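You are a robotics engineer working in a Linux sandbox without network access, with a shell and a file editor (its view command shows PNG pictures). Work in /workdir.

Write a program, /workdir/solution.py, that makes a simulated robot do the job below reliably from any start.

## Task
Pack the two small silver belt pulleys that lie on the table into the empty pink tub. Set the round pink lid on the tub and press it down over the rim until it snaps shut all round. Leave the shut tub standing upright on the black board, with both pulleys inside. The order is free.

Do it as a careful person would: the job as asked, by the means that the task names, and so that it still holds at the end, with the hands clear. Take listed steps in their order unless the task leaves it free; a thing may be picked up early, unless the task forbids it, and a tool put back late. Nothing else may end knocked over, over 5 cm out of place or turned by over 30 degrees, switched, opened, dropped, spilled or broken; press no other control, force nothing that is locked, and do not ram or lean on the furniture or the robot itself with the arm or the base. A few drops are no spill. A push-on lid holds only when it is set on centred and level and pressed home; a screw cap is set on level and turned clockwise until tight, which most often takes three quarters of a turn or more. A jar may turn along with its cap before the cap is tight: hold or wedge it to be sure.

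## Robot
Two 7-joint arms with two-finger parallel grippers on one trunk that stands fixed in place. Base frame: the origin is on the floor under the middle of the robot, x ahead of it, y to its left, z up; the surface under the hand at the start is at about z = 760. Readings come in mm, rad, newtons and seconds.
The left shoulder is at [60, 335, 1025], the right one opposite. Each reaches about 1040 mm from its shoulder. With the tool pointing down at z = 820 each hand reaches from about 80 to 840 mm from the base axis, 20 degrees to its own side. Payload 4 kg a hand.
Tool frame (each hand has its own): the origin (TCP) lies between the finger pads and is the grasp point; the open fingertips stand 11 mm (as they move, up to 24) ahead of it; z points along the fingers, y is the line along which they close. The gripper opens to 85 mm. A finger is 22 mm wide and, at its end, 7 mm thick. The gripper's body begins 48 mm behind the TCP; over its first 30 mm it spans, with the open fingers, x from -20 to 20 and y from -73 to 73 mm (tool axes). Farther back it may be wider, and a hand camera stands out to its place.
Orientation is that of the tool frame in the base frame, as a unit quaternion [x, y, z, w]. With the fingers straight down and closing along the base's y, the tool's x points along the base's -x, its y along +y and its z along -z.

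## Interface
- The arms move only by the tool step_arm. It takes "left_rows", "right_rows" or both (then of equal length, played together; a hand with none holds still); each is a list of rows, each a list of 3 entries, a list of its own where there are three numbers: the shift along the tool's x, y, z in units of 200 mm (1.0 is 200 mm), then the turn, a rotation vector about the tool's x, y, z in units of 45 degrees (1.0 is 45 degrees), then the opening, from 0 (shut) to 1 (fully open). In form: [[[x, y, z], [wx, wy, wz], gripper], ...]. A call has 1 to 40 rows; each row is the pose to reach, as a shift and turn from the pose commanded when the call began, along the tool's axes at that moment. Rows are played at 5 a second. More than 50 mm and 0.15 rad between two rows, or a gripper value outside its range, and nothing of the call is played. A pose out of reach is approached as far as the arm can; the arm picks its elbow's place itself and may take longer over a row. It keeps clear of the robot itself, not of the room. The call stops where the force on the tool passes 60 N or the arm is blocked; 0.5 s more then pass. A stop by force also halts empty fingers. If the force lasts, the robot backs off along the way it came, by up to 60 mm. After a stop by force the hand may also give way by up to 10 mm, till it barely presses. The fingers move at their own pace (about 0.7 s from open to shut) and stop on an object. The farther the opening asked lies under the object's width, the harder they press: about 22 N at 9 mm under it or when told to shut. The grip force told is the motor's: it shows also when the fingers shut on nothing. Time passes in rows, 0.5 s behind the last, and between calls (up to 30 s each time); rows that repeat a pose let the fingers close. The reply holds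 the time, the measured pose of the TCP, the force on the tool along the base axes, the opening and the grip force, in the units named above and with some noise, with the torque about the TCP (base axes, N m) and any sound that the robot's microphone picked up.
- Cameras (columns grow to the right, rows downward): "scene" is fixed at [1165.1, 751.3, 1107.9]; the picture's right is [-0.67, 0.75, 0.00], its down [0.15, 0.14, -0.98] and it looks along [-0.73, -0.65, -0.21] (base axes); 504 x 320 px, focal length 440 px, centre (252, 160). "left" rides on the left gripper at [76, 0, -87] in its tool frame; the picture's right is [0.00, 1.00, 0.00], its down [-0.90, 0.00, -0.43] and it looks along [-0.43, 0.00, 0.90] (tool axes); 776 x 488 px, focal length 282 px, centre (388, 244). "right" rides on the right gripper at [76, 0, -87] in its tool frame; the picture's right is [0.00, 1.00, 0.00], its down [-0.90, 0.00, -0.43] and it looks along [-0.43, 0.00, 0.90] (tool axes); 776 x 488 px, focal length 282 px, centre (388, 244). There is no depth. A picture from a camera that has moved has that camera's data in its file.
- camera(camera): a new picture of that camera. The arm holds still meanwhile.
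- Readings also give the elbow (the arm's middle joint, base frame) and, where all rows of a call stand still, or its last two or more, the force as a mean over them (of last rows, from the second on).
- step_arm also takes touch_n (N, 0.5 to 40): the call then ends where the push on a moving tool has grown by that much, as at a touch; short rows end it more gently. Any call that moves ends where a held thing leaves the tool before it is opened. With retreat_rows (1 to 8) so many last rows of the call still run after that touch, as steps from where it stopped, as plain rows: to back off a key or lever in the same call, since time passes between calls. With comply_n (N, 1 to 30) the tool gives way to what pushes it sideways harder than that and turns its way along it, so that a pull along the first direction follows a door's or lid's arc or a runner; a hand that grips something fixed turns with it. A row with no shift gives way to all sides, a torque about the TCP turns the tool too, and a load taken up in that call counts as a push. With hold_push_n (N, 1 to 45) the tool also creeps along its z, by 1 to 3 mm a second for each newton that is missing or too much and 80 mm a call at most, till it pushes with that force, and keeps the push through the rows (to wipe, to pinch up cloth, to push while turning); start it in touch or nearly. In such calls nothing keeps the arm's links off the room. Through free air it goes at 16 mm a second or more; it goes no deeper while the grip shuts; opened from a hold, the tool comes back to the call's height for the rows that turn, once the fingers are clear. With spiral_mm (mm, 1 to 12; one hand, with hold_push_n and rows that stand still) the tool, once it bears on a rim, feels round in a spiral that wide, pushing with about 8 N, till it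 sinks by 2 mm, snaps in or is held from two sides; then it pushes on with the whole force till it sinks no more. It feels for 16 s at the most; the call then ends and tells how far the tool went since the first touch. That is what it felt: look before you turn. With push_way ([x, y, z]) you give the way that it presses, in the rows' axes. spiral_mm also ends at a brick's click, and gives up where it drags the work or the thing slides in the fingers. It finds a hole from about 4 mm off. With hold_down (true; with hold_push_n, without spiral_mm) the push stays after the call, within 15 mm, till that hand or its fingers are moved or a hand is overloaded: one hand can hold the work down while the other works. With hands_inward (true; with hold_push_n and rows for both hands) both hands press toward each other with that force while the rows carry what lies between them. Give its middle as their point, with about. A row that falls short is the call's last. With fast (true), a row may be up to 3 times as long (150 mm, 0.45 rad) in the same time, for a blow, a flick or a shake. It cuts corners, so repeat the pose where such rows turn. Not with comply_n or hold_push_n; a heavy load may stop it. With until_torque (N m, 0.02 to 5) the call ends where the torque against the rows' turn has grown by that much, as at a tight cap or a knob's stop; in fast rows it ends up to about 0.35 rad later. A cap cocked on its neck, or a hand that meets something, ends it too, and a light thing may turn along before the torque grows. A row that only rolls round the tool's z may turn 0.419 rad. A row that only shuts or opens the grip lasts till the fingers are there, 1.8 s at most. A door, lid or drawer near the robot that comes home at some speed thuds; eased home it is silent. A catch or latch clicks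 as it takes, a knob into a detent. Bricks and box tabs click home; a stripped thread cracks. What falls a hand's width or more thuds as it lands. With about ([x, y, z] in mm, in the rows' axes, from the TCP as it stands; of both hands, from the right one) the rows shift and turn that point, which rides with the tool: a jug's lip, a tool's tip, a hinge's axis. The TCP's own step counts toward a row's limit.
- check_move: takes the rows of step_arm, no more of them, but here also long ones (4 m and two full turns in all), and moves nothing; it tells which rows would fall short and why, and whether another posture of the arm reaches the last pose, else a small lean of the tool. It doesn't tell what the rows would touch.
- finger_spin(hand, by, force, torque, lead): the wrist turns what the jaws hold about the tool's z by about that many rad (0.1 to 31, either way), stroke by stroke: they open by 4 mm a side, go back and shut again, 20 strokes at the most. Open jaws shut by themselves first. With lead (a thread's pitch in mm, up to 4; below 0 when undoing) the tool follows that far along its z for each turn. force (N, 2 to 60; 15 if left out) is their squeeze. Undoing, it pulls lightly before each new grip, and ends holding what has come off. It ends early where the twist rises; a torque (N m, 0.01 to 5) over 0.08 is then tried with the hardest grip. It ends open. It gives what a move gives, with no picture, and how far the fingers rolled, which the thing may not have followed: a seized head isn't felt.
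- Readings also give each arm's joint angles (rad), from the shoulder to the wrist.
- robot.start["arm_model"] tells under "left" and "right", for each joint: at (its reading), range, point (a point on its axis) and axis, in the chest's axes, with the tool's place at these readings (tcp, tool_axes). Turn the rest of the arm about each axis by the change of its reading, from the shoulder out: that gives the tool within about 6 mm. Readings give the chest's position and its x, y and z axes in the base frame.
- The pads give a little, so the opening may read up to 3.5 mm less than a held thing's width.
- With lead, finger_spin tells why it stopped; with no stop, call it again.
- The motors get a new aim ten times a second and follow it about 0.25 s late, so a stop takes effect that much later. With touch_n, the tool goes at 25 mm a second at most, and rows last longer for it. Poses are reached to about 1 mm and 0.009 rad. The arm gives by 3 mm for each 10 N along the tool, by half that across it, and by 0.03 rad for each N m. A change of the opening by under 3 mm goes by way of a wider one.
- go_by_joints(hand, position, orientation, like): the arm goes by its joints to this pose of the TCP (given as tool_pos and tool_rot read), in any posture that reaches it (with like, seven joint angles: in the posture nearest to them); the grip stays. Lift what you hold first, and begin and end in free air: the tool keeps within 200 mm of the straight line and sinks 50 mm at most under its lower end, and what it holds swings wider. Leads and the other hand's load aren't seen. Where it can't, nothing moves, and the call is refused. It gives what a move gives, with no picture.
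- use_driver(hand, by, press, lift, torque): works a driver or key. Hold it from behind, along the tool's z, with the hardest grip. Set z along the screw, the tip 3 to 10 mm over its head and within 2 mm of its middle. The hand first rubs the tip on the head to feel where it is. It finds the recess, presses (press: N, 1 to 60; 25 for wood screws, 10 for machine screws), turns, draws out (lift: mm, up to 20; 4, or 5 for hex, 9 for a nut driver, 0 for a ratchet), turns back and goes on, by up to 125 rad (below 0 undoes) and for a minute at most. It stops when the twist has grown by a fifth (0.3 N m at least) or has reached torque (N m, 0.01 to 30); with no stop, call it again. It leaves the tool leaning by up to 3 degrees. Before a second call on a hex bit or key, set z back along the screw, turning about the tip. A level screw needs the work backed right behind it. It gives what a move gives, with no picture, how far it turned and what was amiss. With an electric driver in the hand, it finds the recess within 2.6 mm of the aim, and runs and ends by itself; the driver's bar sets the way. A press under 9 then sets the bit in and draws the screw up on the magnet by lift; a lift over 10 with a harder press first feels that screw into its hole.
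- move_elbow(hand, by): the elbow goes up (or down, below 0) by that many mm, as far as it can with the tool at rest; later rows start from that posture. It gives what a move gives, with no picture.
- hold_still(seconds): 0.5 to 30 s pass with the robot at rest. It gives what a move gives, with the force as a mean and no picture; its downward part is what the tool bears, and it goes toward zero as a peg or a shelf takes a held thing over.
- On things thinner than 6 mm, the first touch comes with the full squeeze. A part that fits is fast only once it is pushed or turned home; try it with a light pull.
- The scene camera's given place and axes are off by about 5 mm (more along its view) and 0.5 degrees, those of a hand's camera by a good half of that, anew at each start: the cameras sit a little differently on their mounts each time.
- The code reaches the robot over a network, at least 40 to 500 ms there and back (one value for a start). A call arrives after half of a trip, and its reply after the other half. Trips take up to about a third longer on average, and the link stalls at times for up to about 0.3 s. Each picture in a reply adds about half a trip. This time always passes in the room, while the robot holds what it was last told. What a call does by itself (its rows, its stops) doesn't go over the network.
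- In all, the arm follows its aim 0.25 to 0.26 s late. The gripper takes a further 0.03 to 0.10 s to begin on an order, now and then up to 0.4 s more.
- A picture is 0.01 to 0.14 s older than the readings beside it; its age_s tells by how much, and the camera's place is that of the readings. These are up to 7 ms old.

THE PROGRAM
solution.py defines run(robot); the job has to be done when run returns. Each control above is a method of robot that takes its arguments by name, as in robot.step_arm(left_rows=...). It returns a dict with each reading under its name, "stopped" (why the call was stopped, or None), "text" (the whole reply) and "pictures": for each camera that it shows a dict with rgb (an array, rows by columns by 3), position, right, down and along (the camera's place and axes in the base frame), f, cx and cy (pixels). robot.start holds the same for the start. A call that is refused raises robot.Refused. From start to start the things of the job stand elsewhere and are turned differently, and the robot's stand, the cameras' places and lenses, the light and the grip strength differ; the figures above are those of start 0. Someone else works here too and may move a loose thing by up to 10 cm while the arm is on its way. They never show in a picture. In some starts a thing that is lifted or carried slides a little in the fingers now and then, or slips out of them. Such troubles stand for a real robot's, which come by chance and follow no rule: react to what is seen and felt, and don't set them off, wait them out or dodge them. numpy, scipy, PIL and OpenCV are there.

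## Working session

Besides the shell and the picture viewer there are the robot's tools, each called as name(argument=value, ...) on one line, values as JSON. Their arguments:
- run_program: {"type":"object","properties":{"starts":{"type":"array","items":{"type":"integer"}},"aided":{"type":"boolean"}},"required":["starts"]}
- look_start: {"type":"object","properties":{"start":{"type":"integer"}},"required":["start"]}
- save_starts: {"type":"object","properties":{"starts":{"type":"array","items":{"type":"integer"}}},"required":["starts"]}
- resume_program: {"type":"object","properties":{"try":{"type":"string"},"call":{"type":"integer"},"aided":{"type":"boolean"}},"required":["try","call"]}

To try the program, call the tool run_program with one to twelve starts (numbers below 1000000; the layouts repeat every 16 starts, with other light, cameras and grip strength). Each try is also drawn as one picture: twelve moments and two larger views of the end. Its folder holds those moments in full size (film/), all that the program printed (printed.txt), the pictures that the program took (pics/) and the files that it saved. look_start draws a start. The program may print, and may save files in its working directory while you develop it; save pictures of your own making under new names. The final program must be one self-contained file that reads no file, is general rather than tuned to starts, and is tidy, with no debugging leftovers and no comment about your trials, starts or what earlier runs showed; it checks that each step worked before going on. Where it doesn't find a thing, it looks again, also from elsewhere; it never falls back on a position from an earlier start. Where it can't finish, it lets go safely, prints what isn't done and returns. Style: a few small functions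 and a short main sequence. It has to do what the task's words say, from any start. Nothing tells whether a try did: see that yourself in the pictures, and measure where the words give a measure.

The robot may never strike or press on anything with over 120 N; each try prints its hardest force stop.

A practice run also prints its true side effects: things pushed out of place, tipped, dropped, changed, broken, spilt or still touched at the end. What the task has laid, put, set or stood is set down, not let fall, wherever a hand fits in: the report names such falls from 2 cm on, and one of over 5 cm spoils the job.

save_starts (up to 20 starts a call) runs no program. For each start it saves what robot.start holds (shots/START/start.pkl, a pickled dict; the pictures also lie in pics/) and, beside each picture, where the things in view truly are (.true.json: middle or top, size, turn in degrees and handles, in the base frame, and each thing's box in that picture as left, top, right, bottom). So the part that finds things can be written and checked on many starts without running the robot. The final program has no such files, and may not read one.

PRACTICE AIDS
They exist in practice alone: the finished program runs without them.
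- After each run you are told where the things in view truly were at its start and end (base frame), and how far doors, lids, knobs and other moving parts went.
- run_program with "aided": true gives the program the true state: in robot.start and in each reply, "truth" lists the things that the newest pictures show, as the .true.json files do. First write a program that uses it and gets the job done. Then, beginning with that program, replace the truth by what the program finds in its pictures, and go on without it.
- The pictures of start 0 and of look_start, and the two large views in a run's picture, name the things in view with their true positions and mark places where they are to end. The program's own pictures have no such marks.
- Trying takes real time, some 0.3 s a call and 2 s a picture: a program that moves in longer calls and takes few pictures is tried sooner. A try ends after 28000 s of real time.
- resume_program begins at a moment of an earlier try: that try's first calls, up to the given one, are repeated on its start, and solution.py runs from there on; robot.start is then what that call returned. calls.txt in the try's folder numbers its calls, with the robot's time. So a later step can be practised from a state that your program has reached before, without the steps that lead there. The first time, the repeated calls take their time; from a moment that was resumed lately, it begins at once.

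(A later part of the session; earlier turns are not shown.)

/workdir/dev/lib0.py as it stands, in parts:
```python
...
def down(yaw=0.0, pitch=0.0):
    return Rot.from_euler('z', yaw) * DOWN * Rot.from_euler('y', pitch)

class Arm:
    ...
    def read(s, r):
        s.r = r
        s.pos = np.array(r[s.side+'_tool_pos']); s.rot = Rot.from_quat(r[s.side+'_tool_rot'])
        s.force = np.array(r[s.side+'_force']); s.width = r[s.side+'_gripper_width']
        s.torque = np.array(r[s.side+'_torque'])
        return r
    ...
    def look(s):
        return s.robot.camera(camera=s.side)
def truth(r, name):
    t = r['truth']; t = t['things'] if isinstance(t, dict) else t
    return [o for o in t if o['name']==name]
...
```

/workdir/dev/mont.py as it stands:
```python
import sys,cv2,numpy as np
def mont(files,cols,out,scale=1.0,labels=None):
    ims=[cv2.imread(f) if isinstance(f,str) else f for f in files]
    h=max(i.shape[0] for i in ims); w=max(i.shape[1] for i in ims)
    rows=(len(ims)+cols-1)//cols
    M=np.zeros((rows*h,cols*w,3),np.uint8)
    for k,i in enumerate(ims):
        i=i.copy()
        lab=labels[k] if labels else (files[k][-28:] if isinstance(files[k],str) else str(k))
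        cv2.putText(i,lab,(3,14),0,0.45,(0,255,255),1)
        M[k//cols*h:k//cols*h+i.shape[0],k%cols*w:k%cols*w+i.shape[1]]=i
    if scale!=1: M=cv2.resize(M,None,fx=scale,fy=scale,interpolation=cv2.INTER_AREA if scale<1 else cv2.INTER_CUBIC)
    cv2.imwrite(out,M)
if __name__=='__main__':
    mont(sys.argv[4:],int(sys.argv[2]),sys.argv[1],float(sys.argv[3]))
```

```bash
cd /workdir; d=$(ls -d runs/* | tail -1); echo $d; cut -c1-190 $d/printed.txt | head -42
```

```text
runs/005_start0
pink tub [([486.0, -4.0, 796.0], 0, [760.0, 832.0])]
pink tub lid [([487.0, -5.0, 866.0], 0, [861.0, 871.0])]
== offset 6 0
  r t=61.1 [490.8  -3.9 855.6] [0. 0. 0.] F [ 0.  -0.2  0.2] T [-0.01  0.    0.01] w 74.1 22.3  []
  r t=63.9 [491.1  -3.7 849. ] [0. 0. 0.] F [ 0.9 -0.4  1.1] T [0.02 0.01 0.  ] w 74.1 22.2 stopped in row 10 (right hand): the force on the tool change []
[('pink tub', [486.0, -4.0, 796.0], 0, [760.0, 832.0]), ('pink tub lid', [492.0, -4.0, 837.0], 1, [831.0, 842.0])]
  r t=65.5 [491.3  -3.5 873.7] [0. 0. 0.] F [-0.4 -0.3 -0.5] T [ 0.   -0.02  0.  ] w 74.1 22.0  []
pink tub [([486.0, -4.0, 796.0], 0, [760.0, 832.0])]
pink tub lid [([492.0, -3.0, 861.0], 1, [856.0, 866.0])]
== offset 4 0
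  r t=67.1 [489.5  -4.9 856.2] [0. 0. 0.] F [ 0.1 -0.2  0.9] T [ 0.01 -0.01 -0.02] w 74.1 21.6  []
  r t=70.0 [489.4  -4.6 848.8] [0.1 0.  0. ] F [ 0.3  0.2 -0.1] T [0.03 0.03 0.  ] w 74.1 21.5 stopped in row 11 (right hand): the force on the tool change []
[('pink tub', [486.0, -4.0, 796.0], 0, [760.0, 832.0]), ('pink tub lid', [490.0, -5.0, 837.0], 1, [831.0, 842.0])]
  r t=71.6 [489.   -4.9 873.5] [0. 0. 0.] F [-0.1  0.  -0.5] T [-0.02 -0.03 -0.01] w 74.1 21.6  []
pink tub [([486.0, -4.0, 796.0], 0, [760.0, 832.0])]
pink tub lid [([490.0, -5.0, 862.0], 1, [857.0, 867.0])]
== offset 3 0
  r t=73.1 [488.1  -4.4 856.4] [0. 0. 0.] F [ 0.7 -0.2  0.1] T [ 0.   -0.01  0.02] w 74.1 22.1  []
  r t=76.0 [488.4  -3.8 848.6] [0. 0. 0.] F [ 0.2 -0.2 -0.2] T [-0.02  0.01  0.  ] w 74.1 22.0 stopped in row 11 (right hand): the force on the tool change []
[('pink tub', [486.0, -4.0, 796.0], 0, [760.0, 832.0]), ('pink tub lid', [489.0, -4.0, 836.0], 1, [831.0, 842.0])]
  r t=77.6 [487.8  -3.5 873.6] [0. 0. 0.] F [-0.1  0.1 -0.1] T [ 0.   -0.03 -0.01] w 74.1 21.6  []
pink tub [([486.0, -5.0, 796.0], 0, [760.0, 832.0])]
pink tub lid [([488.0, -4.0, 861.0], 1, [856.0, 867.0])]
== offset -2 0
  r t=79.1 [484.   -4.5 856. ] [ 0.   0.  -0.1] F [ 0.5  0.3 -0.6] T [0.01 0.01 0.  ] w 74.1 22.0  []
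  r t=82.8 [485.2  -4.7 845. ] [ 0.  -0.1 -0.1] F [-0.7  0.9  1.3] T [-0.02 -0.04 -0.01] w 74.1 22.1 stopped in row 15 (right hand): the force on the tool change []
[('pink tub', [485.0, -5.0, 796.0], 0, [760.0, 833.0]), ('pink tub lid', [486.0, -5.0, 833.0], 1, [827.0, 838.0])]
  r t=84.4 [483.8  -4.8 870. ] [0. 0. 0.] F [ 0.7  1.1 -0.4] T [-0.02 -0.01 -0.02] w 73.9 21.8  []
pink tub [([485.0, -5.0, 796.0], 0, [760.0, 832.0])]
pink tub lid [([484.0, -5.0, 858.0], 1, [852.0, 863.0])]
== offset 0 3
  r t=85.9 [485.1  -1.7 855.5] [ 0.   0.  -0.1] F [ 0.5 -0.1 -0.2] T [-0.02 -0.01 -0.02] w 73.9 21.4  []
  r t=88.7 [485.8  -1.5 848.8] [ 0.   0.  -0.1] F [-0.5  0.3 -0.1] T [ 0.01 -0.01  0.01] w 73.9 21.1 stopped in row 10 (right hand): the force on the tool change []
[('pink tub', [485.0, -5.0, 796.0], 0, [760.0, 833.0]), ('pink tub lid', [486.0, -2.0, 837.0], 1, [832.0, 842.0])]
  r t=90.5 [485.5  -1.6 873. ] [0. 0. 0.] F [ 0.6 -0.2 -0.5] T [ 0.   -0.04 -0.04] w 73.7 20.6  []
pink tub [([485.0, -5.0, 796.0], 0, [760.0, 832.0])]
pink tub lid [([486.0, -2.0, 861.0], 1, [856.0, 867.0])]
== offset 0 -4
  r t=92.0 [484.5  -8.4 856.1] [ 0.   0.  -0.1] F [-0.1  0.   0.4] T [-0.02  0.02  0.  ] w 73.7 20.8  []
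  r t=94.9 [484.4  -8.6 848.8] [ 0.   0.  -0.1] F [ 0.7 -0.3  1.5] T [ 0.05 -0.02  0.01] w 73.7 20.6 stopped in row 11 (right hand): the force on the tool change []
[('pink tub', [485.0, -5.0, 796.0], 0, [760.0, 833.0]), ('pink tub lid', [485.0, -9.0, 837.0], 1, [832.0, 842.0])]
  r t=96.5 [484.5  -9.8 874.5] [0. 0. 0.] F [-0.2  0.1  1.1] T [ 0.   -0.01  0.01] w 73.7 21.3  []
```

```bash
cd /workdir; cat > dev/e4.py <<'E'
import pickle
def run(robot):
    L, R = Arm(robot,'left'), Arm(robot,'right')
    data=[]
    def snap(a, tag):
        r=a.look(); p=r['pictures'][a.side]
        data.append(dict(tag=tag, side=a.side, pic=p, pos=r[a.side+'_tool_pos'], rot=r[a.side+'_tool_rot'], width=r[a.side+'_gripper_width'], truth=r['truth']))
        return r
    def at(r,name,old):
        t=truth(r,name)
        return min([np.array(o['centre']) for o in t], key=lambda q:np.linalg.norm(q-old)) if t else old
    def go(a,pos,yaw,**k):
        y0=a.yaw; p0=a.pos.copy(); n=int(abs(yaw-y0)//150)+1
        for i in range(1,n+1): a.go(p0+(np.array(pos)-p0)*i/n, down(np.radians(y0+(yaw-y0)*i/n)), **k)
        a.yaw=yaw
    tub = np.array(truth(robot.start,'pink tub')[0]['centre']); lid = np.array(truth(robot.start,'pink tub lid')[0]['centre'])
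    pul = [np.array(o['centre']) for o in truth(robot.start,'belt pulley')]
    home={'left':[500,280,1100],'right':[500,-280,1100]}
    for a in (L,R):
        try:
            r=a.read(robot.go_by_joints(hand=a.side, position=home[a.side], orientation=list(down(np.pi).as_quat()), like=[0,0.4,0,1.3,0,1.45,0]))
            print(a.side, r['time'], r['stopped'], a.pos, r[a.side+'_joint angles'], r[a.side+'_elbow'])
        except robot.Refused as e: print('refused',e); return
        a.yaw=180
    for a in (L,R): snap(a,'survey')
    go(L,[660,220,1080],180); snap(L,'board'); go(L,home['left'],180)
    sh={'left':np.array([60,335]),'right':np.array([60,-335])}
    for a in (L,R):
        a.read(robot.hold_still(seconds=0.5))
        if np.linalg.norm(tub[:2]-sh[a.side])<690:
            go(a,[tub[0],tub[1],980],180); tub=at(snap(a,'cal'),'pink tub',tub)
            for yaw in (90,180,270):
                go(a,[tub[0],tub[1],880],yaw); r=snap(a,'cal'); print(r[a.side+'_joint angles'])
            go(a,[tub[0],tub[1],900],180)
        for p in pul:
            if (p[1]>0)==(a is L):
                go(a,[p[0],p[1],900],180,grip=45/85); p=at(snap(a,'pulley'),'belt pulley',p)
                if np.linalg.norm(p[:2]-tub[:2])>110:
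                    go(a,[p[0],p[1],820],180); p=at(snap(a,'pulley'),'belt pulley',p)
                    go(a,[p[0],p[1],900],180)
        if a is R:
            go(a,[lid[0],lid[1],900],180,grip=1); lid=at(snap(a,'lid'),'pink tub lid',lid)
            if np.linalg.norm(lid[:2]-tub[:2])>130:
                go(a,[lid[0],lid[1],800],180); snap(a,'lid'); go(a,[lid[0],lid[1],900],180)
        go(a,home[a.side],180,grip=1)
    pickle.dump(data,open('data.pkl','wb'))
E
cat dev/lib0.py dev/e4.py | sed 's/^        print(.  %s t=/        if r["stopped"]: print('"'"'  %s t=/' > solution.py; grep -n 'if r\["stopped' solution.py | cut -c1-80
```

```text
21:        if r["stopped"]: print('  %s t=%.1f'%(s.side[0], r['time']), s.pos, n
```

run_program(starts=[0,2,4,7,8,13], aided=true)

```text
start 0: the program crashed; ended at 18 s after 3 calls; force stops 0; side effects: none; picture: runs/006_start0/film.png
truly, at the start (base frame, mm): belt pulley middle [361.0, 9.0, 768.0], turned 162.0 degrees; pink tub middle [486.0, -5.0, 796.0], turned -159.0 degrees; belt pulley middle [366.0, 298.0, 768.0], turned -169.0 degrees; black board middle [784.0, 223.0, 768.0], turned -92.0 degrees; pink tub lid middle [480.0, -190.0, 765.0], turned -90.0 degrees; eraser middle [650.0, -220.0, 766.0], turned -110.0 degrees; marker pen middle [660.0, -350.0, 769.0], turned -78.0 degrees
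truly, at the end (base frame, mm): belt pulley middle [361.0, 9.0, 768.0], turned 162.0 degrees; pink tub middle [486.0, -5.0, 796.0], turned -159.0 degrees; belt pulley middle [366.0, 298.0, 768.0], turned -169.0 degrees; black board middle [784.0, 223.0, 768.0], turned -92.0 degrees; pink tub lid middle [480.0, -190.0, 765.0], turned -90.0 degrees; eraser middle [650.0, -220.0, 766.0], turned -110.0 degrees; yellow sticky flag middle [685.0, 248.0, 777.0], turned 85.0 degrees; marker pen middle [660.0, -350.0, 769.0], turned -78.0 degrees; white block middle [785.0, 456.0, 883.0]; yellow sticky flag middle [749.0, 231.0, 779.0], turned 178.0 degrees; cardboard box lid middle [811.0, 454.0, 874.0], turned to -0.0 degrees (shut 0.0, open 150.0); sponge middle [670.0, -520.0, 776.0]
truly, parts that move: cardboard box lid turns from 0 (shut) to 150 (open) degrees: -0 at the start, -0 to -0 on the way, -0 at the end
left 9.0 None [ 500.1  280.4 1099.9] [0.141, 0.311, 0.047, 1.311, -0.016, 1.52, -0.094] [188.2, 316.2, 1426.5]
right 17.5 None [ 499.9 -280.  1100.1] [0.106, 0.314, -0.003, 1.306, -0.002, 1.525, -0.106] [190.2, -321.3, 1425.7]
Traceback (most recent call last):
  File "solution.py", line 67, in run
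    for a in (L,R): snap(a,'survey')
                    ~~~~^^^^^^^^^^^^
  File "solution.py", line 49, in snap
    data.append(dict(tag=tag, side=a.side, pic=p, pos=r[a.side+'_tool_pos'], rot=r[a.side+'_tool_rot'], width=r[a.side+'_gripper_width'], truth=r['truth']))
                                                      ~^^^^^^^^^^^^^^^^^^^^
KeyError: 'left_tool_pos'

start 2: the program crashed; ended at 17 s after 3 calls; force stops 0; side effects: none; picture: runs/006_start2/film.png
truly, at the start (base frame, mm): belt pulley middle [420.0, 357.0, 768.0], turned 93.0 degrees; pink tub middle [465.0, 23.0, 796.0], turned 75.0 degrees; belt pulley middle [547.0, -86.0, 768.0], turned 99.0 degrees; black board middle [734.0, 223.0, 768.0], turned -92.0 degrees; pink tub lid middle [430.0, -190.0, 765.0], turned -90.0 degrees; yellow sticky flag middle [635.0, 248.0, 777.0], turned 85.0 degrees; eraser middle [600.0, -220.0, 766.0], turned -110.0 degrees; yellow sticky flag middle [699.0, 231.0, 779.0], turned 178.0 degrees; white block middle [735.0, 456.0, 883.0]; yellow sticky flag middle [674.0, -18.0, 760.0], turned 138.0 degrees; cardboard box lid middle [761.0, 454.0, 874.0], turned to -0.0 degrees (shut 0.0, open 150.0); small screwdriver middle [713.0, -94.0, 767.0], turned -53.0 degrees; marker pen middle [610.0, -350.0, 769.0], turned -78.0 degrees; sticky note pad middle [760.0, -139.0, 769.0], turned -70.0 degrees; cardboard box middle [757.0, 455.0, 816.0], turned -93.0 degrees; driver bit middle [779.0, -99.0, 763.0], turned -88.0 degrees
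truly, at the end (base frame, mm): belt pulley middle [420.0, 357.0, 768.0], turned 93.0 degrees; pink tub middle [465.0, 23.0, 796.0], turned 75.0 degrees; belt pulley middle [547.0, -86.0, 768.0], turned 99.0 degrees; black board middle [734.0, 223.0, 768.0], turned -92.0 degrees; yellow sticky flag middle [635.0, 248.0, 777.0], turned 85.0 degrees; pink tub lid middle [430.0, -190.0, 765.0], turned -90.0 degrees; eraser middle [600.0, -220.0, 766.0], turned -110.0 degrees; marker pen middle [610.0, -350.0, 769.0], turned -78.0 degrees; white block middle [735.0, 456.0, 883.0]; yellow sticky flag middle [699.0, 231.0, 779.0], turned 178.0 degrees; cardboard box lid middle [761.0, 454.0, 874.0], turned to -0.0 degrees (shut 0.0, open 150.0); sponge middle [620.0, -520.0, 776.0]; cardboard box middle [757.0, 455.0, 816.0], turned -93.0 degrees; sticky note pad middle [760.0, -139.0, 769.0], turned -70.0 degrees; yellow jar lid middle [861.0, -194.0, 844.0], turned -90.0 degrees
truly, parts that move: cardboard box lid turns from 0 (shut) to 150 (open) degrees: -0 at the start, -0 to -0 on the way, -0 at the end
left 7.8 None [ 500.1  279.9 1099.8] [0.134, 0.312, 0.033, 1.307, -0.009, 1.524, -0.105] [187.7, 317.7, 1425.0]
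right 16.4 None [ 499.9 -279.7 1099.4] [0.138, 0.312, 0.044, 1.311, -0.016, 1.522, -0.093] [188.8, -321.0, 1426.2]
Traceback (most recent call last):
  File "solution.py", line 67, in run
    for a in (L,R): snap(a,'survey')
                    ~~~~^^^^^^^^^^^^
  File "solution.py", line 49, in snap
    data.append(dict(tag=tag, side=a.side, pic=p, pos=r[a.side+'_tool_pos'], rot=r[a.side+'_tool_rot'], width=r[a.side+'_gripper_width'], truth=r['truth']))
                                                      ~^^^^^^^^^^^^^^^^^^^^
KeyError: 'left_tool_pos'

start 4: the program crashed; ended at 16 s after 3 calls; force stops 0; side effects: none; picture: runs/006_start4/film.png
truly, at the start (base frame, mm): belt pulley middle [489.0, 76.0, 768.0], turned -46.0 degrees; pink tub middle [416.0, -25.0, 796.0], turned 104.0 degrees; belt pulley middle [534.0, 290.0, 768.0], turned 175.0 degrees; black board middle [785.0, 225.0, 768.0], turned 178.0 degrees; pink tub lid middle [530.0, -190.0, 765.0], turned -90.0 degrees; eraser middle [700.0, -220.0, 766.0], turned -110.0 degrees; marker pen middle [710.0, -350.0, 769.0], turned -78.0 degrees; yellow sticky flag middle [774.0, -18.0, 760.0], turned 138.0 degrees; small screwdriver middle [813.0, -94.0, 767.0], turned -53.0 degrees
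truly, at the end (base frame, mm): belt pulley middle [489.0, 76.0, 768.0], turned -46.0 degrees; pink tub middle [416.0, -25.0, 796.0], turned 104.0 degrees; belt pulley middle [534.0, 290.0, 768.0], turned 175.0 degrees; black board middle [785.0, 225.0, 768.0], turned 178.0 degrees; pink tub lid middle [530.0, -190.0, 765.0], turned -90.0 degrees; eraser middle [700.0, -220.0, 766.0], turned -110.0 degrees; marker pen middle [710.0, -350.0, 769.0], turned -78.0 degrees; yellow sticky flag middle [793.0, 260.0, 779.0], turned 89.0 degrees; yellow sticky flag middle [809.0, 324.0, 777.0], turned -4.0 degrees
left 7.5 None [ 499.7  279.7 1099.7] [0.094, 0.311, -0.026, 1.311, 0.009, 1.52, -0.12] [187.3, 321.8, 1425.7]
right 16.0 None [ 500.7 -280.1 1100.6] [0.099, 0.314, -0.012, 1.306, 0.002, 1.524, -0.11] [191.9, -321.7, 1426.8]
Traceback (most recent call last):
  File "solution.py", line 67, in run
    for a in (L,R): snap(a,'survey')
                    ~~~~^^^^^^^^^^^^
  File "solution.py", line 49, in snap
    data.append(dict(tag=tag, side=a.side, pic=p, pos=r[a.side+'_tool_pos'], rot=r[a.side+'_tool_rot'], width=r[a.side+'_gripper_width'], truth=r['truth']))
                                                      ~^^^^^^^^^^^^^^^^^^^^
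KeyError: 'left_tool_pos'

start 7: the program crashed; ended at 18 s after 3 calls; force stops 0; side effects: none; picture: runs/006_start7/film.png
truly, at the start (base frame, mm): belt pulley middle [601.0, 36.0, 768.0], turned -129.0 degrees; pink tub middle [591.0, -31.0, 796.0], turned 75.0 degrees; belt pulley middle [447.0, 297.0, 768.0], turned -61.0 degrees; black board middle [834.0, 223.0, 768.0], turned -92.0 degrees; pink tub lid middle [530.0, -190.0, 765.0], turned -90.0 degrees; eraser middle [700.0, -220.0, 766.0], turned -110.0 degrees; marker pen middle [710.0, -350.0, 769.0], turned -78.0 degrees; yellow sticky flag middle [774.0, -18.0, 760.0], turned 138.0 degrees
truly, at the end (base frame, mm): belt pulley middle [601.0, 36.0, 768.0], turned -129.0 degrees; pink tub middle [591.0, -31.0, 796.0], turned 75.0 degrees; belt pulley middle [447.0, 297.0, 768.0], turned -61.0 degrees; black board middle [834.0, 223.0, 768.0], turned -92.0 degrees; pink tub lid middle [530.0, -190.0, 765.0], turned -90.0 degrees; eraser middle [700.0, -220.0, 766.0], turned -110.0 degrees; marker pen middle [710.0, -350.0, 769.0], turned -78.0 degrees; yellow sticky flag middle [735.0, 248.0, 777.0], turned 85.0 degrees; white block middle [835.0, 456.0, 883.0]; yellow sticky flag middle [799.0, 231.0, 779.0], turned 178.0 degrees
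left 9.3 None [ 500.3  280.3 1099.8] [0.138, 0.309, 0.044, 1.312, -0.016, 1.517, -0.098] [186.9, 318.1, 1425.7]
right 17.6 None [ 500.3 -279.8 1099.9] [0.106, 0.314, -0.009, 1.307, 0.005, 1.524, -0.113] [188.6, -320.2, 1427.3]
Traceback (most recent call last):
  File "solution.py", line 67, in run
    for a in (L,R): snap(a,'survey')
                    ~~~~^^^^^^^^^^^^
  File "solution.py", line 49, in snap
    data.append(dict(tag=tag, side=a.side, pic=p, pos=r[a.side+'_tool_pos'], rot=r[a.side+'_tool_rot'], width=r[a.side+'_gripper_width'], truth=r['truth']))
                                                      ~^^^^^^^^^^^^^^^^^^^^
KeyError: 'left_tool_pos'

start 8: the program crashed; ended at 16 s after 3 calls; force stops 0; side effects: none; picture: runs/006_start8/film.png
truly, at the start (base frame, mm): belt pulley middle [434.0, 186.0, 768.0], turned 148.0 degrees; pink tub middle [590.0, 142.0, 796.0], turned 134.0 degrees; belt pulley middle [578.0, 305.0, 768.0], turned 151.0 degrees; black board middle [834.0, 273.0, 768.0], turned -92.0 degrees; pink tub lid middle [530.0, -140.0, 765.0], turned -90.0 degrees; yellow sticky flag middle [735.0, 298.0, 777.0], turned 85.0 degrees; white block middle [835.0, 506.0, 883.0]
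truly, at the end (base frame, mm): belt pulley middle [434.0, 186.0, 768.0], turned 148.0 degrees; pink tub middle [590.0, 142.0, 796.0], turned 134.0 degrees; belt pulley middle [578.0, 305.0, 768.0], turned 151.0 degrees; black board middle [834.0, 273.0, 768.0], turned -92.0 degrees; pink tub lid middle [530.0, -140.0, 765.0], turned -90.0 degrees; marker pen middle [710.0, -300.0, 769.0], turned -78.0 degrees; yellow sticky flag middle [735.0, 298.0, 777.0], turned 85.0 degrees; eraser middle [700.0, -170.0, 766.0], turned -110.0 degrees; yellow sticky flag middle [799.0, 281.0, 779.0], turned 178.0 degrees; sponge middle [720.0, -470.0, 776.0]
left 7.8 None [ 499.7  279.7 1099.5] [0.117, 0.311, 0.007, 1.312, 0.0, 1.518, -0.108] [187.0, 319.3, 1423.4]
right 15.7 None [ 499.7 -280.  1100.3] [0.141, 0.309, 0.049, 1.312, -0.019, 1.52, -0.091] [187.1, -316.9, 1428.1]
Traceback (most recent call last):
  File "solution.py", line 67, in run
    for a in (L,R): snap(a,'survey')
                    ~~~~^^^^^^^^^^^^
  File "solution.py", line 49, in snap
    data.append(dict(tag=tag, side=a.side, pic=p, pos=r[a.side+'_tool_pos'], rot=r[a.side+'_tool_rot'], width=r[a.side+'_gripper_width'], truth=r['truth']))
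                                                      ~^^^^^^^^^^^^^^^^^^^^
KeyError: 'left_tool_pos'

start 13: the program crashed; ended at 17 s after 3 calls; force stops 0; side effects: none; picture: runs/006_start13/film.png
truly, at the start (base frame, mm): belt pulley middle [336.0, 314.0, 768.0], turned -34.0 degrees; pink tub middle [458.0, 174.0, 796.0], turned 178.0 degrees; belt pulley middle [380.0, 76.0, 768.0], turned 39.0 degrees; black board middle [734.0, 273.0, 768.0], turned -92.0 degrees; white block middle [735.0, 506.0, 883.0]; pink tub lid middle [430.0, -140.0, 765.0], turned -90.0 degrees; yellow sticky flag middle [635.0, 298.0, 777.0], turned 85.0 degrees; cardboard box lid middle [761.0, 504.0, 874.0], turned to -0.0 degrees (shut 0.0, open 150.0); yellow sticky flag middle [699.0, 281.0, 779.0], turned 178.0 degrees; cardboard box middle [757.0, 505.0, 816.0], turned -93.0 degrees; eraser middle [600.0, -170.0, 766.0], turned -110.0 degrees; yellow sticky flag middle [674.0, 32.0, 760.0], turned 138.0 degrees
truly, at the end (base frame, mm): belt pulley middle [336.0, 314.0, 768.0], turned -34.0 degrees; pink tub middle [458.0, 174.0, 796.0], turned 178.0 degrees; belt pulley middle [380.0, 76.0, 768.0], turned 39.0 degrees; black board middle [734.0, 273.0, 768.0], turned -92.0 degrees; marker pen middle [610.0, -300.0, 769.0], turned -78.0 degrees; yellow sticky flag middle [635.0, 298.0, 777.0], turned 85.0 degrees; eraser middle [600.0, -170.0, 766.0], turned -110.0 degrees; pink tub lid middle [430.0, -140.0, 765.0], turned -90.0 degrees; yellow sticky flag middle [699.0, 281.0, 779.0], turned 178.0 degrees; white block middle [735.0, 506.0, 883.0]; sponge middle [620.0, -470.0, 776.0]; cardboard box lid middle [761.0, 504.0,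 874.0], turned to -0.0 degrees (shut 0.0, open 150.0); flux remover bottle middle [630.0, -630.0, 872.0], turned 110.0 degrees
truly, parts that move: cardboard box lid turns from 0 (shut) to 150 (open) degrees: -0 at the start, -0 to -0 on the way, -0 at the end
left 8.4 None [ 500.4  279.6 1100.6] [0.129, 0.314, 0.026, 1.304, -0.007, 1.527, -0.105] [190.4, 318.5, 1427.8]
right 16.4 None [ 500.2 -279.7 1100.4] [0.115, 0.312, 0.01, 1.307, -0.007, 1.524, -0.101] [188.7, -317.3, 1424.7]
Traceback (most recent call last):
  File "solution.py", line 67, in run
    for a in (L,R): snap(a,'survey')
                    ~~~~^^^^^^^^^^^^
  File "solution.py", line 49, in snap
    data.append(dict(tag=tag, side=a.side, pic=p, pos=r[a.side+'_tool_pos'], rot=r[a.side+'_tool_rot'], width=r[a.side+'_gripper_width'], truth=r['truth']))
                                                      ~^^^^^^^^^^^^^^^^^^^^
KeyError: 'left_tool_pos'
```

```bash
cd /workdir; sed -i "s/pos=r\[a.side+'_tool_pos'\], rot=r\[a.side+'_tool_rot'\], width=r\[a.side+'_gripper_width'\]/pos=a.pos.copy(), rot=a.rot.as_quat(), width=a.width/; s/r=snap(a,'cal'); print(r\[a.side+'_joint angles'\])/r=snap(a,'cal')/; s/^            print(a.side, r\['time'\].*$//" dev/e4.py; cat dev/lib0.py dev/e4.py | sed 's/^        print(.  %s t=/        if r["stopped"]: print('"'"'  %s t=/' > solution.py; python3 -m py_compile solution.py
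```

```text
(no output)
```

run_program(starts=[2], aided=true)

```text
start 2: the program ran to its end; ended at 91 s after 44 calls; force stops 0; side effects: none; picture: runs/007_start2/film.png
truly, at the start (base frame, mm): belt pulley middle [420.0, 357.0, 768.0], turned 93.0 degrees; pink tub middle [465.0, 23.0, 796.0], turned 75.0 degrees; belt pulley middle [547.0, -86.0, 768.0], turned 99.0 degrees; black board middle [734.0, 223.0, 768.0], turned -92.0 degrees; pink tub lid middle [430.0, -190.0, 765.0], turned -90.0 degrees; yellow sticky flag middle [635.0, 248.0, 777.0], turned 85.0 degrees; eraser middle [600.0, -220.0, 766.0], turned -110.0 degrees; yellow sticky flag middle [699.0, 231.0, 779.0], turned 178.0 degrees; white block middle [735.0, 456.0, 883.0]; yellow sticky flag middle [674.0, -18.0, 760.0], turned 138.0 degrees; cardboard box lid middle [761.0, 454.0, 874.0], turned to -0.0 degrees (shut 0.0, open 150.0); small screwdriver middle [713.0, -94.0, 767.0], turned -53.0 degrees; marker pen middle [610.0, -350.0, 769.0], turned -78.0 degrees; sticky note pad middle [760.0, -139.0, 769.0], turned -70.0 degrees; cardboard box middle [757.0, 455.0, 816.0], turned -93.0 degrees; driver bit middle [779.0, -99.0, 763.0], turned -88.0 degrees
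truly, at the end (base frame, mm): belt pulley middle [420.0, 357.0, 768.0], turned 93.0 degrees; pink tub middle [465.0, 23.0, 796.0], turned 75.0 degrees; belt pulley middle [547.0, -86.0, 768.0], turned 99.0 degrees; black board middle [734.0, 223.0, 768.0], turned -92.0 degrees; pink tub lid middle [430.0, -190.0, 765.0], turned -90.0 degrees; eraser middle [600.0, -220.0, 766.0], turned -110.0 degrees; marker pen middle [610.0, -350.0, 769.0], turned -78.0 degrees; white block middle [735.0, 456.0, 883.0]; cardboard box lid middle [761.0, 454.0, 874.0], turned to -0.0 degrees (shut 0.0, open 150.0); sponge middle [620.0, -520.0, 776.0]; cardboard box middle [757.0, 455.0, 816.0], turned -93.0 degrees; sticky note pad middle [760.0, -139.0, 769.0], turned -70.0 degrees; yellow jar lid middle [861.0, -194.0, 844.0], turned -90.0 degrees
truly, parts that move: cardboard box lid turns from 0 (shut) to 150 (open) degrees: -0 at the start, -0 to -0 on the way, -0 at the end
```

run_program(starts=[0,4,7,9,11,5], aided=true)

```text
start 0: the program ran to its end; ended at 81 s after 44 calls; force stops 0; side effects: none; picture: runs/008_start0/film.png
truly, at the start (base frame, mm): belt pulley middle [361.0, 9.0, 768.0], turned 162.0 degrees; pink tub middle [486.0, -5.0, 796.0], turned -159.0 degrees; belt pulley middle [366.0, 298.0, 768.0], turned -169.0 degrees; black board middle [784.0, 223.0, 768.0], turned -92.0 degrees; pink tub lid middle [480.0, -190.0, 765.0], turned -90.0 degrees; eraser middle [650.0, -220.0, 766.0], turned -110.0 degrees; marker pen middle [660.0, -350.0, 769.0], turned -78.0 degrees
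truly, at the end (base frame, mm): belt pulley middle [361.0, 9.0, 768.0], turned 162.0 degrees; pink tub middle [486.0, -5.0, 796.0], turned -159.0 degrees; belt pulley middle [366.0, 298.0, 768.0], turned -169.0 degrees; black board middle [784.0, 223.0, 768.0], turned -92.0 degrees; pink tub lid middle [480.0, -190.0, 765.0], turned -90.0 degrees; eraser middle [650.0, -220.0, 766.0], turned -110.0 degrees; yellow sticky flag middle [685.0, 248.0, 777.0], turned 85.0 degrees; marker pen middle [660.0, -350.0, 769.0], turned -78.0 degrees; white block middle [785.0, 456.0, 883.0]; yellow sticky flag middle [749.0, 231.0, 779.0], turned 178.0 degrees; cardboard box lid middle [811.0, 454.0, 874.0], turned to -0.0 degrees (shut 0.0, open 150.0); sponge middle [670.0, -520.0, 776.0]
truly, parts that move: cardboard box lid turns from 0 (shut) to 150 (open) degrees: -0 at the start, -0 to -0 on the way, -0 at the end

start 4: the program ran to its end; ended at 74 s after 44 calls; force stops 0; side effects: none; picture: runs/008_start4/film.png
truly, at the start (base frame, mm): belt pulley middle [489.0, 76.0, 768.0], turned -46.0 degrees; pink tub middle [416.0, -25.0, 796.0], turned 104.0 degrees; belt pulley middle [534.0, 290.0, 768.0], turned 175.0 degrees; black board middle [785.0, 225.0, 768.0], turned 178.0 degrees; pink tub lid middle [530.0, -190.0, 765.0], turned -90.0 degrees; eraser middle [700.0, -220.0, 766.0], turned -110.0 degrees; marker pen middle [710.0, -350.0, 769.0], turned -78.0 degrees; yellow sticky flag middle [774.0, -18.0, 760.0], turned 138.0 degrees; small screwdriver middle [813.0, -94.0, 767.0], turned -53.0 degrees
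truly, at the end (base frame, mm): belt pulley middle [489.0, 76.0, 768.0], turned -46.0 degrees; pink tub middle [416.0, -25.0, 796.0], turned 104.0 degrees; belt pulley middle [534.0, 290.0, 768.0], turned 175.0 degrees; black board middle [785.0, 225.0, 768.0], turned 178.0 degrees; pink tub lid middle [530.0, -190.0, 765.0], turned -90.0 degrees; eraser middle [700.0, -220.0, 766.0], turned -110.0 degrees; marker pen middle [710.0, -350.0, 769.0], turned -78.0 degrees; yellow sticky flag middle [793.0, 260.0, 779.0], turned 89.0 degrees; yellow sticky flag middle [809.0, 324.0, 777.0], turned -4.0 degrees
truly, parts that move: cardboard box lid turns from 0 (shut) to 150 (open) degrees: -0 at the start, -0 to -0 on the way, -0 at the end

start 7: the program ran to its end; ended at 70 s after 41 calls; force stops 0; side effects: none; picture: runs/008_start7/film.png
truly, at the start (base frame, mm): belt pulley middle [601.0, 36.0, 768.0], turned -129.0 degrees; pink tub middle [591.0, -31.0, 796.0], turned 75.0 degrees; belt pulley middle [447.0, 297.0, 768.0], turned -61.0 degrees; black board middle [834.0, 223.0, 768.0], turned -92.0 degrees; pink tub lid middle [530.0, -190.0, 765.0], turned -90.0 degrees; eraser middle [700.0, -220.0, 766.0], turned -110.0 degrees; marker pen middle [710.0, -350.0, 769.0], turned -78.0 degrees; yellow sticky flag middle [774.0, -18.0, 760.0], turned 138.0 degrees
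truly, at the end (base frame, mm): belt pulley middle [601.0, 36.0, 768.0], turned -129.0 degrees; pink tub middle [591.0, -31.0, 796.0], turned 75.0 degrees; belt pulley middle [435.0, 217.0, 768.0], turned -54.0 degrees; black board middle [834.0, 223.0, 768.0], turned -92.0 degrees; pink tub lid middle [530.0, -190.0, 765.0], turned -90.0 degrees; eraser middle [700.0, -220.0, 766.0], turned -110.0 degrees; marker pen middle [710.0, -350.0, 769.0], turned -78.0 degrees; yellow sticky flag middle [735.0, 248.0, 777.0], turned 85.0 degrees; white block middle [835.0, 456.0, 883.0]; yellow sticky flag middle [799.0, 231.0, 779.0], turned 178.0 degrees
truly, parts that move: cardboard box lid turns from 0 (shut) to 150 (open) degrees: -0 at the start, -0 to -0 on the way, -0 at the end

start 9: the program ran to its end; ended at 74 s after 44 calls; force stops 0; side effects: none; picture: runs/008_start9/film.png
truly, at the start (base frame, mm): belt pulley middle [620.0, 66.0, 768.0], turned 146.0 degrees; pink tub middle [467.0, 50.0, 796.0], turned -175.0 degrees; belt pulley middle [620.0, 7.0, 768.0], turned 124.0 degrees; black board middle [834.0, 224.0, 768.0], turned -92.0 degrees; pink tub lid middle [530.0, -190.0, 765.0], turned -90.0 degrees; eraser middle [700.0, -220.0, 766.0], turned -110.0 degrees
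truly, at the end (base frame, mm): belt pulley middle [620.0, 66.0, 768.0], turned 146.0 degrees; pink tub middle [467.0, 50.0, 796.0], turned -175.0 degrees; belt pulley middle [620.0, 7.0, 768.0], turned 124.0 degrees; black board middle [834.0, 224.0, 768.0], turned -92.0 degrees; pink tub lid middle [530.0, -190.0, 765.0], turned -90.0 degrees; eraser middle [700.0, -220.0, 766.0], turned -110.0 degrees; marker pen middle [710.0, -350.0, 769.0], turned -78.0 degrees; white block middle [835.0, 456.0, 883.0]
truly, parts that move: cardboard box lid turns from 0 (shut) to 150 (open) degrees: -0 at the start, -0 to -0 on the way, -0 at the end

start 11: the program ran to its end; ended at 58 s after 32 calls; force stops 0; side effects: none; picture: runs/008_start11/film.png
truly, at the start (base frame, mm): belt pulley middle [421.0, 167.0, 768.0], turned -39.0 degrees; pink tub middle [616.0, -319.0, 796.0], turned -179.0 degrees; belt pulley middle [463.0, 281.0, 768.0], turned 0.0 degrees; black board middle [776.0, 156.0, 768.0], turned -91.0 degrees; pink tub lid middle [530.0, -240.0, 765.0], turned -90.0 degrees; eraser middle [700.0, -270.0, 766.0], turned -110.0 degrees; marker pen middle [710.0, -400.0, 769.0], turned -78.0 degrees
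truly, at the end (base frame, mm): belt pulley middle [421.0, 167.0, 768.0], turned -39.0 degrees; pink tub middle [616.0, -319.0, 796.0], turned -179.0 degrees; belt pulley middle [463.0, 281.0, 768.0], turned 0.0 degrees; black board middle [776.0, 156.0, 768.0], turned -91.0 degrees; pink tub lid middle [530.0, -240.0, 765.0], turned -90.0 degrees; yellow sticky flag middle [677.0, 178.0, 777.0], turned 86.0 degrees; eraser middle [700.0, -270.0, 766.0], turned -110.0 degrees; marker pen middle [710.0, -400.0, 769.0], turned -78.0 degrees; yellow sticky flag middle [741.0, 163.0, 779.0], turned 179.0 degrees; white block middle [835.0, 406.0, 883.0]; cardboard box lid middle [861.0, 404.0, 874.0], turned to -0.0 degrees (shut 0.0, open 150.0)
truly, parts that move: cardboard box lid turns from 0 (shut) to 150 (open) degrees: -0 at the start, -0 to -0 on the way, -0 at the end

start 5: the program ran to its end; ended at 85 s after 41 calls; force stops 0; side effects: none; picture: runs/008_start5/film.png
truly, at the start (base frame, mm): belt pulley middle [410.0, 244.0, 768.0], turned -27.0 degrees; pink tub middle [486.0, -103.0, 796.0], turned -3.0 degrees; belt pulley middle [332.0, 196.0, 768.0], turned -91.0 degrees; black board middle [660.0, 217.0, 768.0], turned 9.0 degrees; pink tub lid middle [430.0, -190.0, 765.0], turned -90.0 degrees; eraser middle [600.0, -220.0, 766.0], turned -110.0 degrees; yellow sticky flag middle [661.0, 181.0, 779.0], turned -81.0 degrees; yellow sticky flag middle [655.0, 115.0, 777.0], turned -174.0 degrees
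truly, at the end (base frame, mm): belt pulley middle [410.0, 244.0, 768.0], turned -27.0 degrees; pink tub middle [486.0, -103.0, 796.0], turned -3.0 degrees; belt pulley middle [332.0, 196.0, 768.0], turned -91.0 degrees; black board middle [660.0, 217.0, 768.0], turned 9.0 degrees; pink tub lid middle [430.0, -190.0, 765.0], turned -90.0 degrees; eraser middle [600.0, -220.0, 766.0], turned -110.0 degrees; marker pen middle [610.0, -350.0, 769.0], turned -78.0 degrees; white block middle [735.0, 456.0, 883.0]; yellow sticky flag middle [661.0, 181.0, 779.0], turned -81.0 degrees; cardboard box lid middle [761.0, 454.0, 874.0], turned to -0.0 degrees (shut 0.0, open 150.0); yellow sticky flag middle [655.0, 115.0, 777.0], turned -174.0 degrees; sponge middle [620.0, -520.0, 776.0]; cardboard box middle [757.0, 455.0, 816.0], turned -93.0 degrees; sticky note pad middle [760.0, -139.0, 769.0], turned -70.0 degrees
truly, parts that move: cardboard box lid turns from 0 (shut) to 150 (open) degrees: -0 at the start, -0 to -0 on the way, -0 at the end
```

```bash
cd /workdir; ls runs/*/data.pkl; python3 - <<'E'
import pickle,sys
sys.path.insert(0,'dev')
from mont import mont
d=pickle.load(open('runs/007_start2/data.pkl','rb'))
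print([(x['tag'],x['side'][0]) for x in d])
mont([x['pic']['rgb'][...,::-1] for x in d[:16]],4,'dev/m1.png',0.55,[x['tag'] for x in d])
E
```

```text
runs/007_start2/data.pkl
runs/008_start0/data.pkl
runs/008_start11/data.pkl
runs/008_start4/data.pkl
runs/008_start5/data.pkl
runs/008_start7/data.pkl
runs/008_start9/data.pkl
[('survey', 'l'), ('survey', 'r'), ('board', 'l'), ('cal', 'l'), ('cal', 'l'), ('cal', 'l'), ('cal', 'l'), ('pulley', 'l'), ('pulley', 'l'), ('cal', 'r'), ('cal', 'r'), ('cal', 'r'), ('cal', 'r'), ('pulley', 'r'), ('pulley', 'r'), ('lid', 'r'), ('lid', 'r')]
```

View /workdir/dev/m1.png

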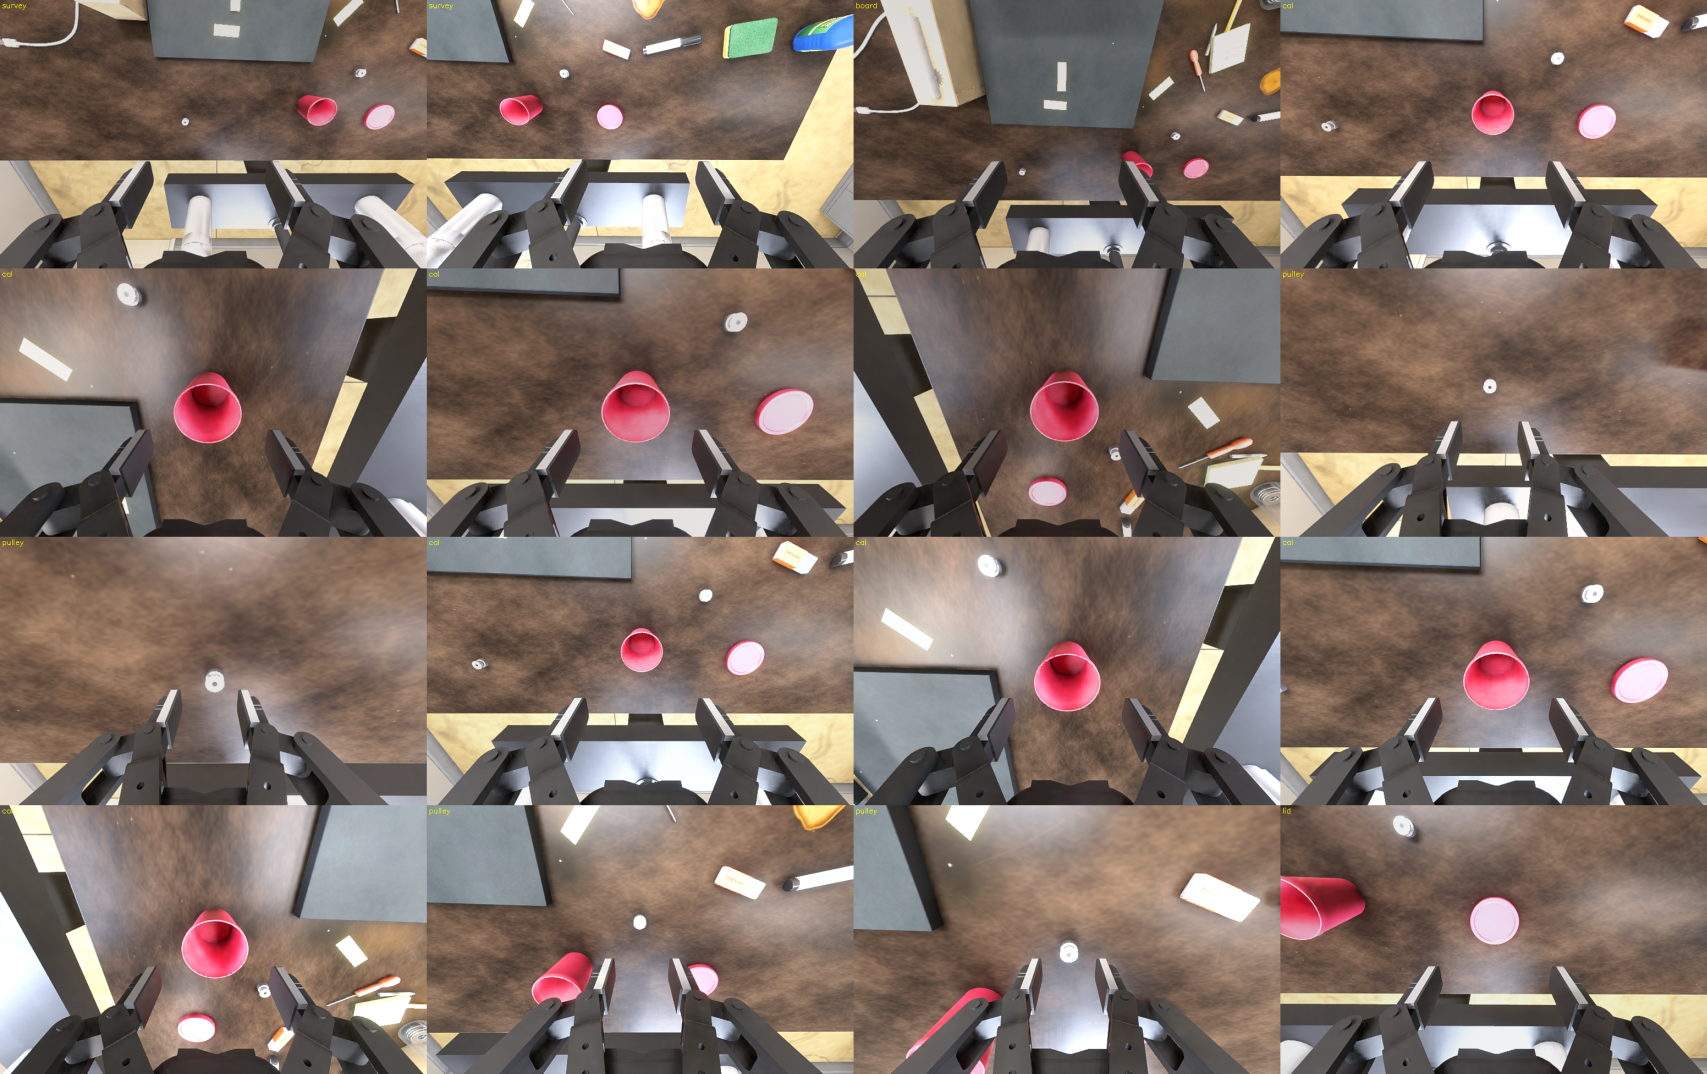

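```bash
cd /workdir; cat > dev/dload.py <<'E'
import pickle,glob,json,numpy as np,cv2
def load():
    out={}
    for f in sorted(glob.glob('/workdir/runs/*/data.pkl')):
        out[f.split('/')[-2]]=pickle.load(open(f,'rb'))
    return out
def shots():
    out=[]
    for d in sorted(glob.glob('/workdir/shots/*'),key=lambda s:int(s.split('/')[-1])):
        s=pickle.load(open(d+'/start.pkl','rb'))
        for side in ('left','right'):
            tr={}
            for c in ('left','right','scene'):
                for o in json.load(open(f'{d}/pics/000_{c}.true.json'))['things']: tr[(o['name'],tuple(o['centre']))]=o
            out.append(dict(tag='start'+d.split('/')[-1],side=side,pic=s['pictures'][side],pos=np.array(s[side+'_tool_pos']),rot=s[side+'_tool_rot'],width=85.,truth=list(tr.values())))
    return out
E
python3 - <<'E'
import sys; sys.path.insert(0,'dev')
from dload import *; from mont import mont
D=load(); ims=[]
def pink(rgb):
    r,g,b=cv2.GaussianBlur(rgb.astype(np.float32),(0,0),0.7).transpose(2,0,1)
    return np.minimum(r-g+1.3*(b-g), 3*(r-g))
sel=[D['007_start2'][11],D['007_start2'][16],D['008_start0'][5],D['008_start4'][10],D['008_start7'][4],D['008_start5'][-2]]
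for x in sel:
    rgb=x['pic']['rgb'][130:370,230:760]
    p=pink(rgb)
    ims+= [rgb[...,::-1].copy(), cv2.applyColorMap(np.clip(p*1.5,0,255).astype(np.uint8),cv2.COLORMAP_TURBO)]
mont(ims,4,'dev/m1.png',0.75)
E
```

```text
(no output)
```

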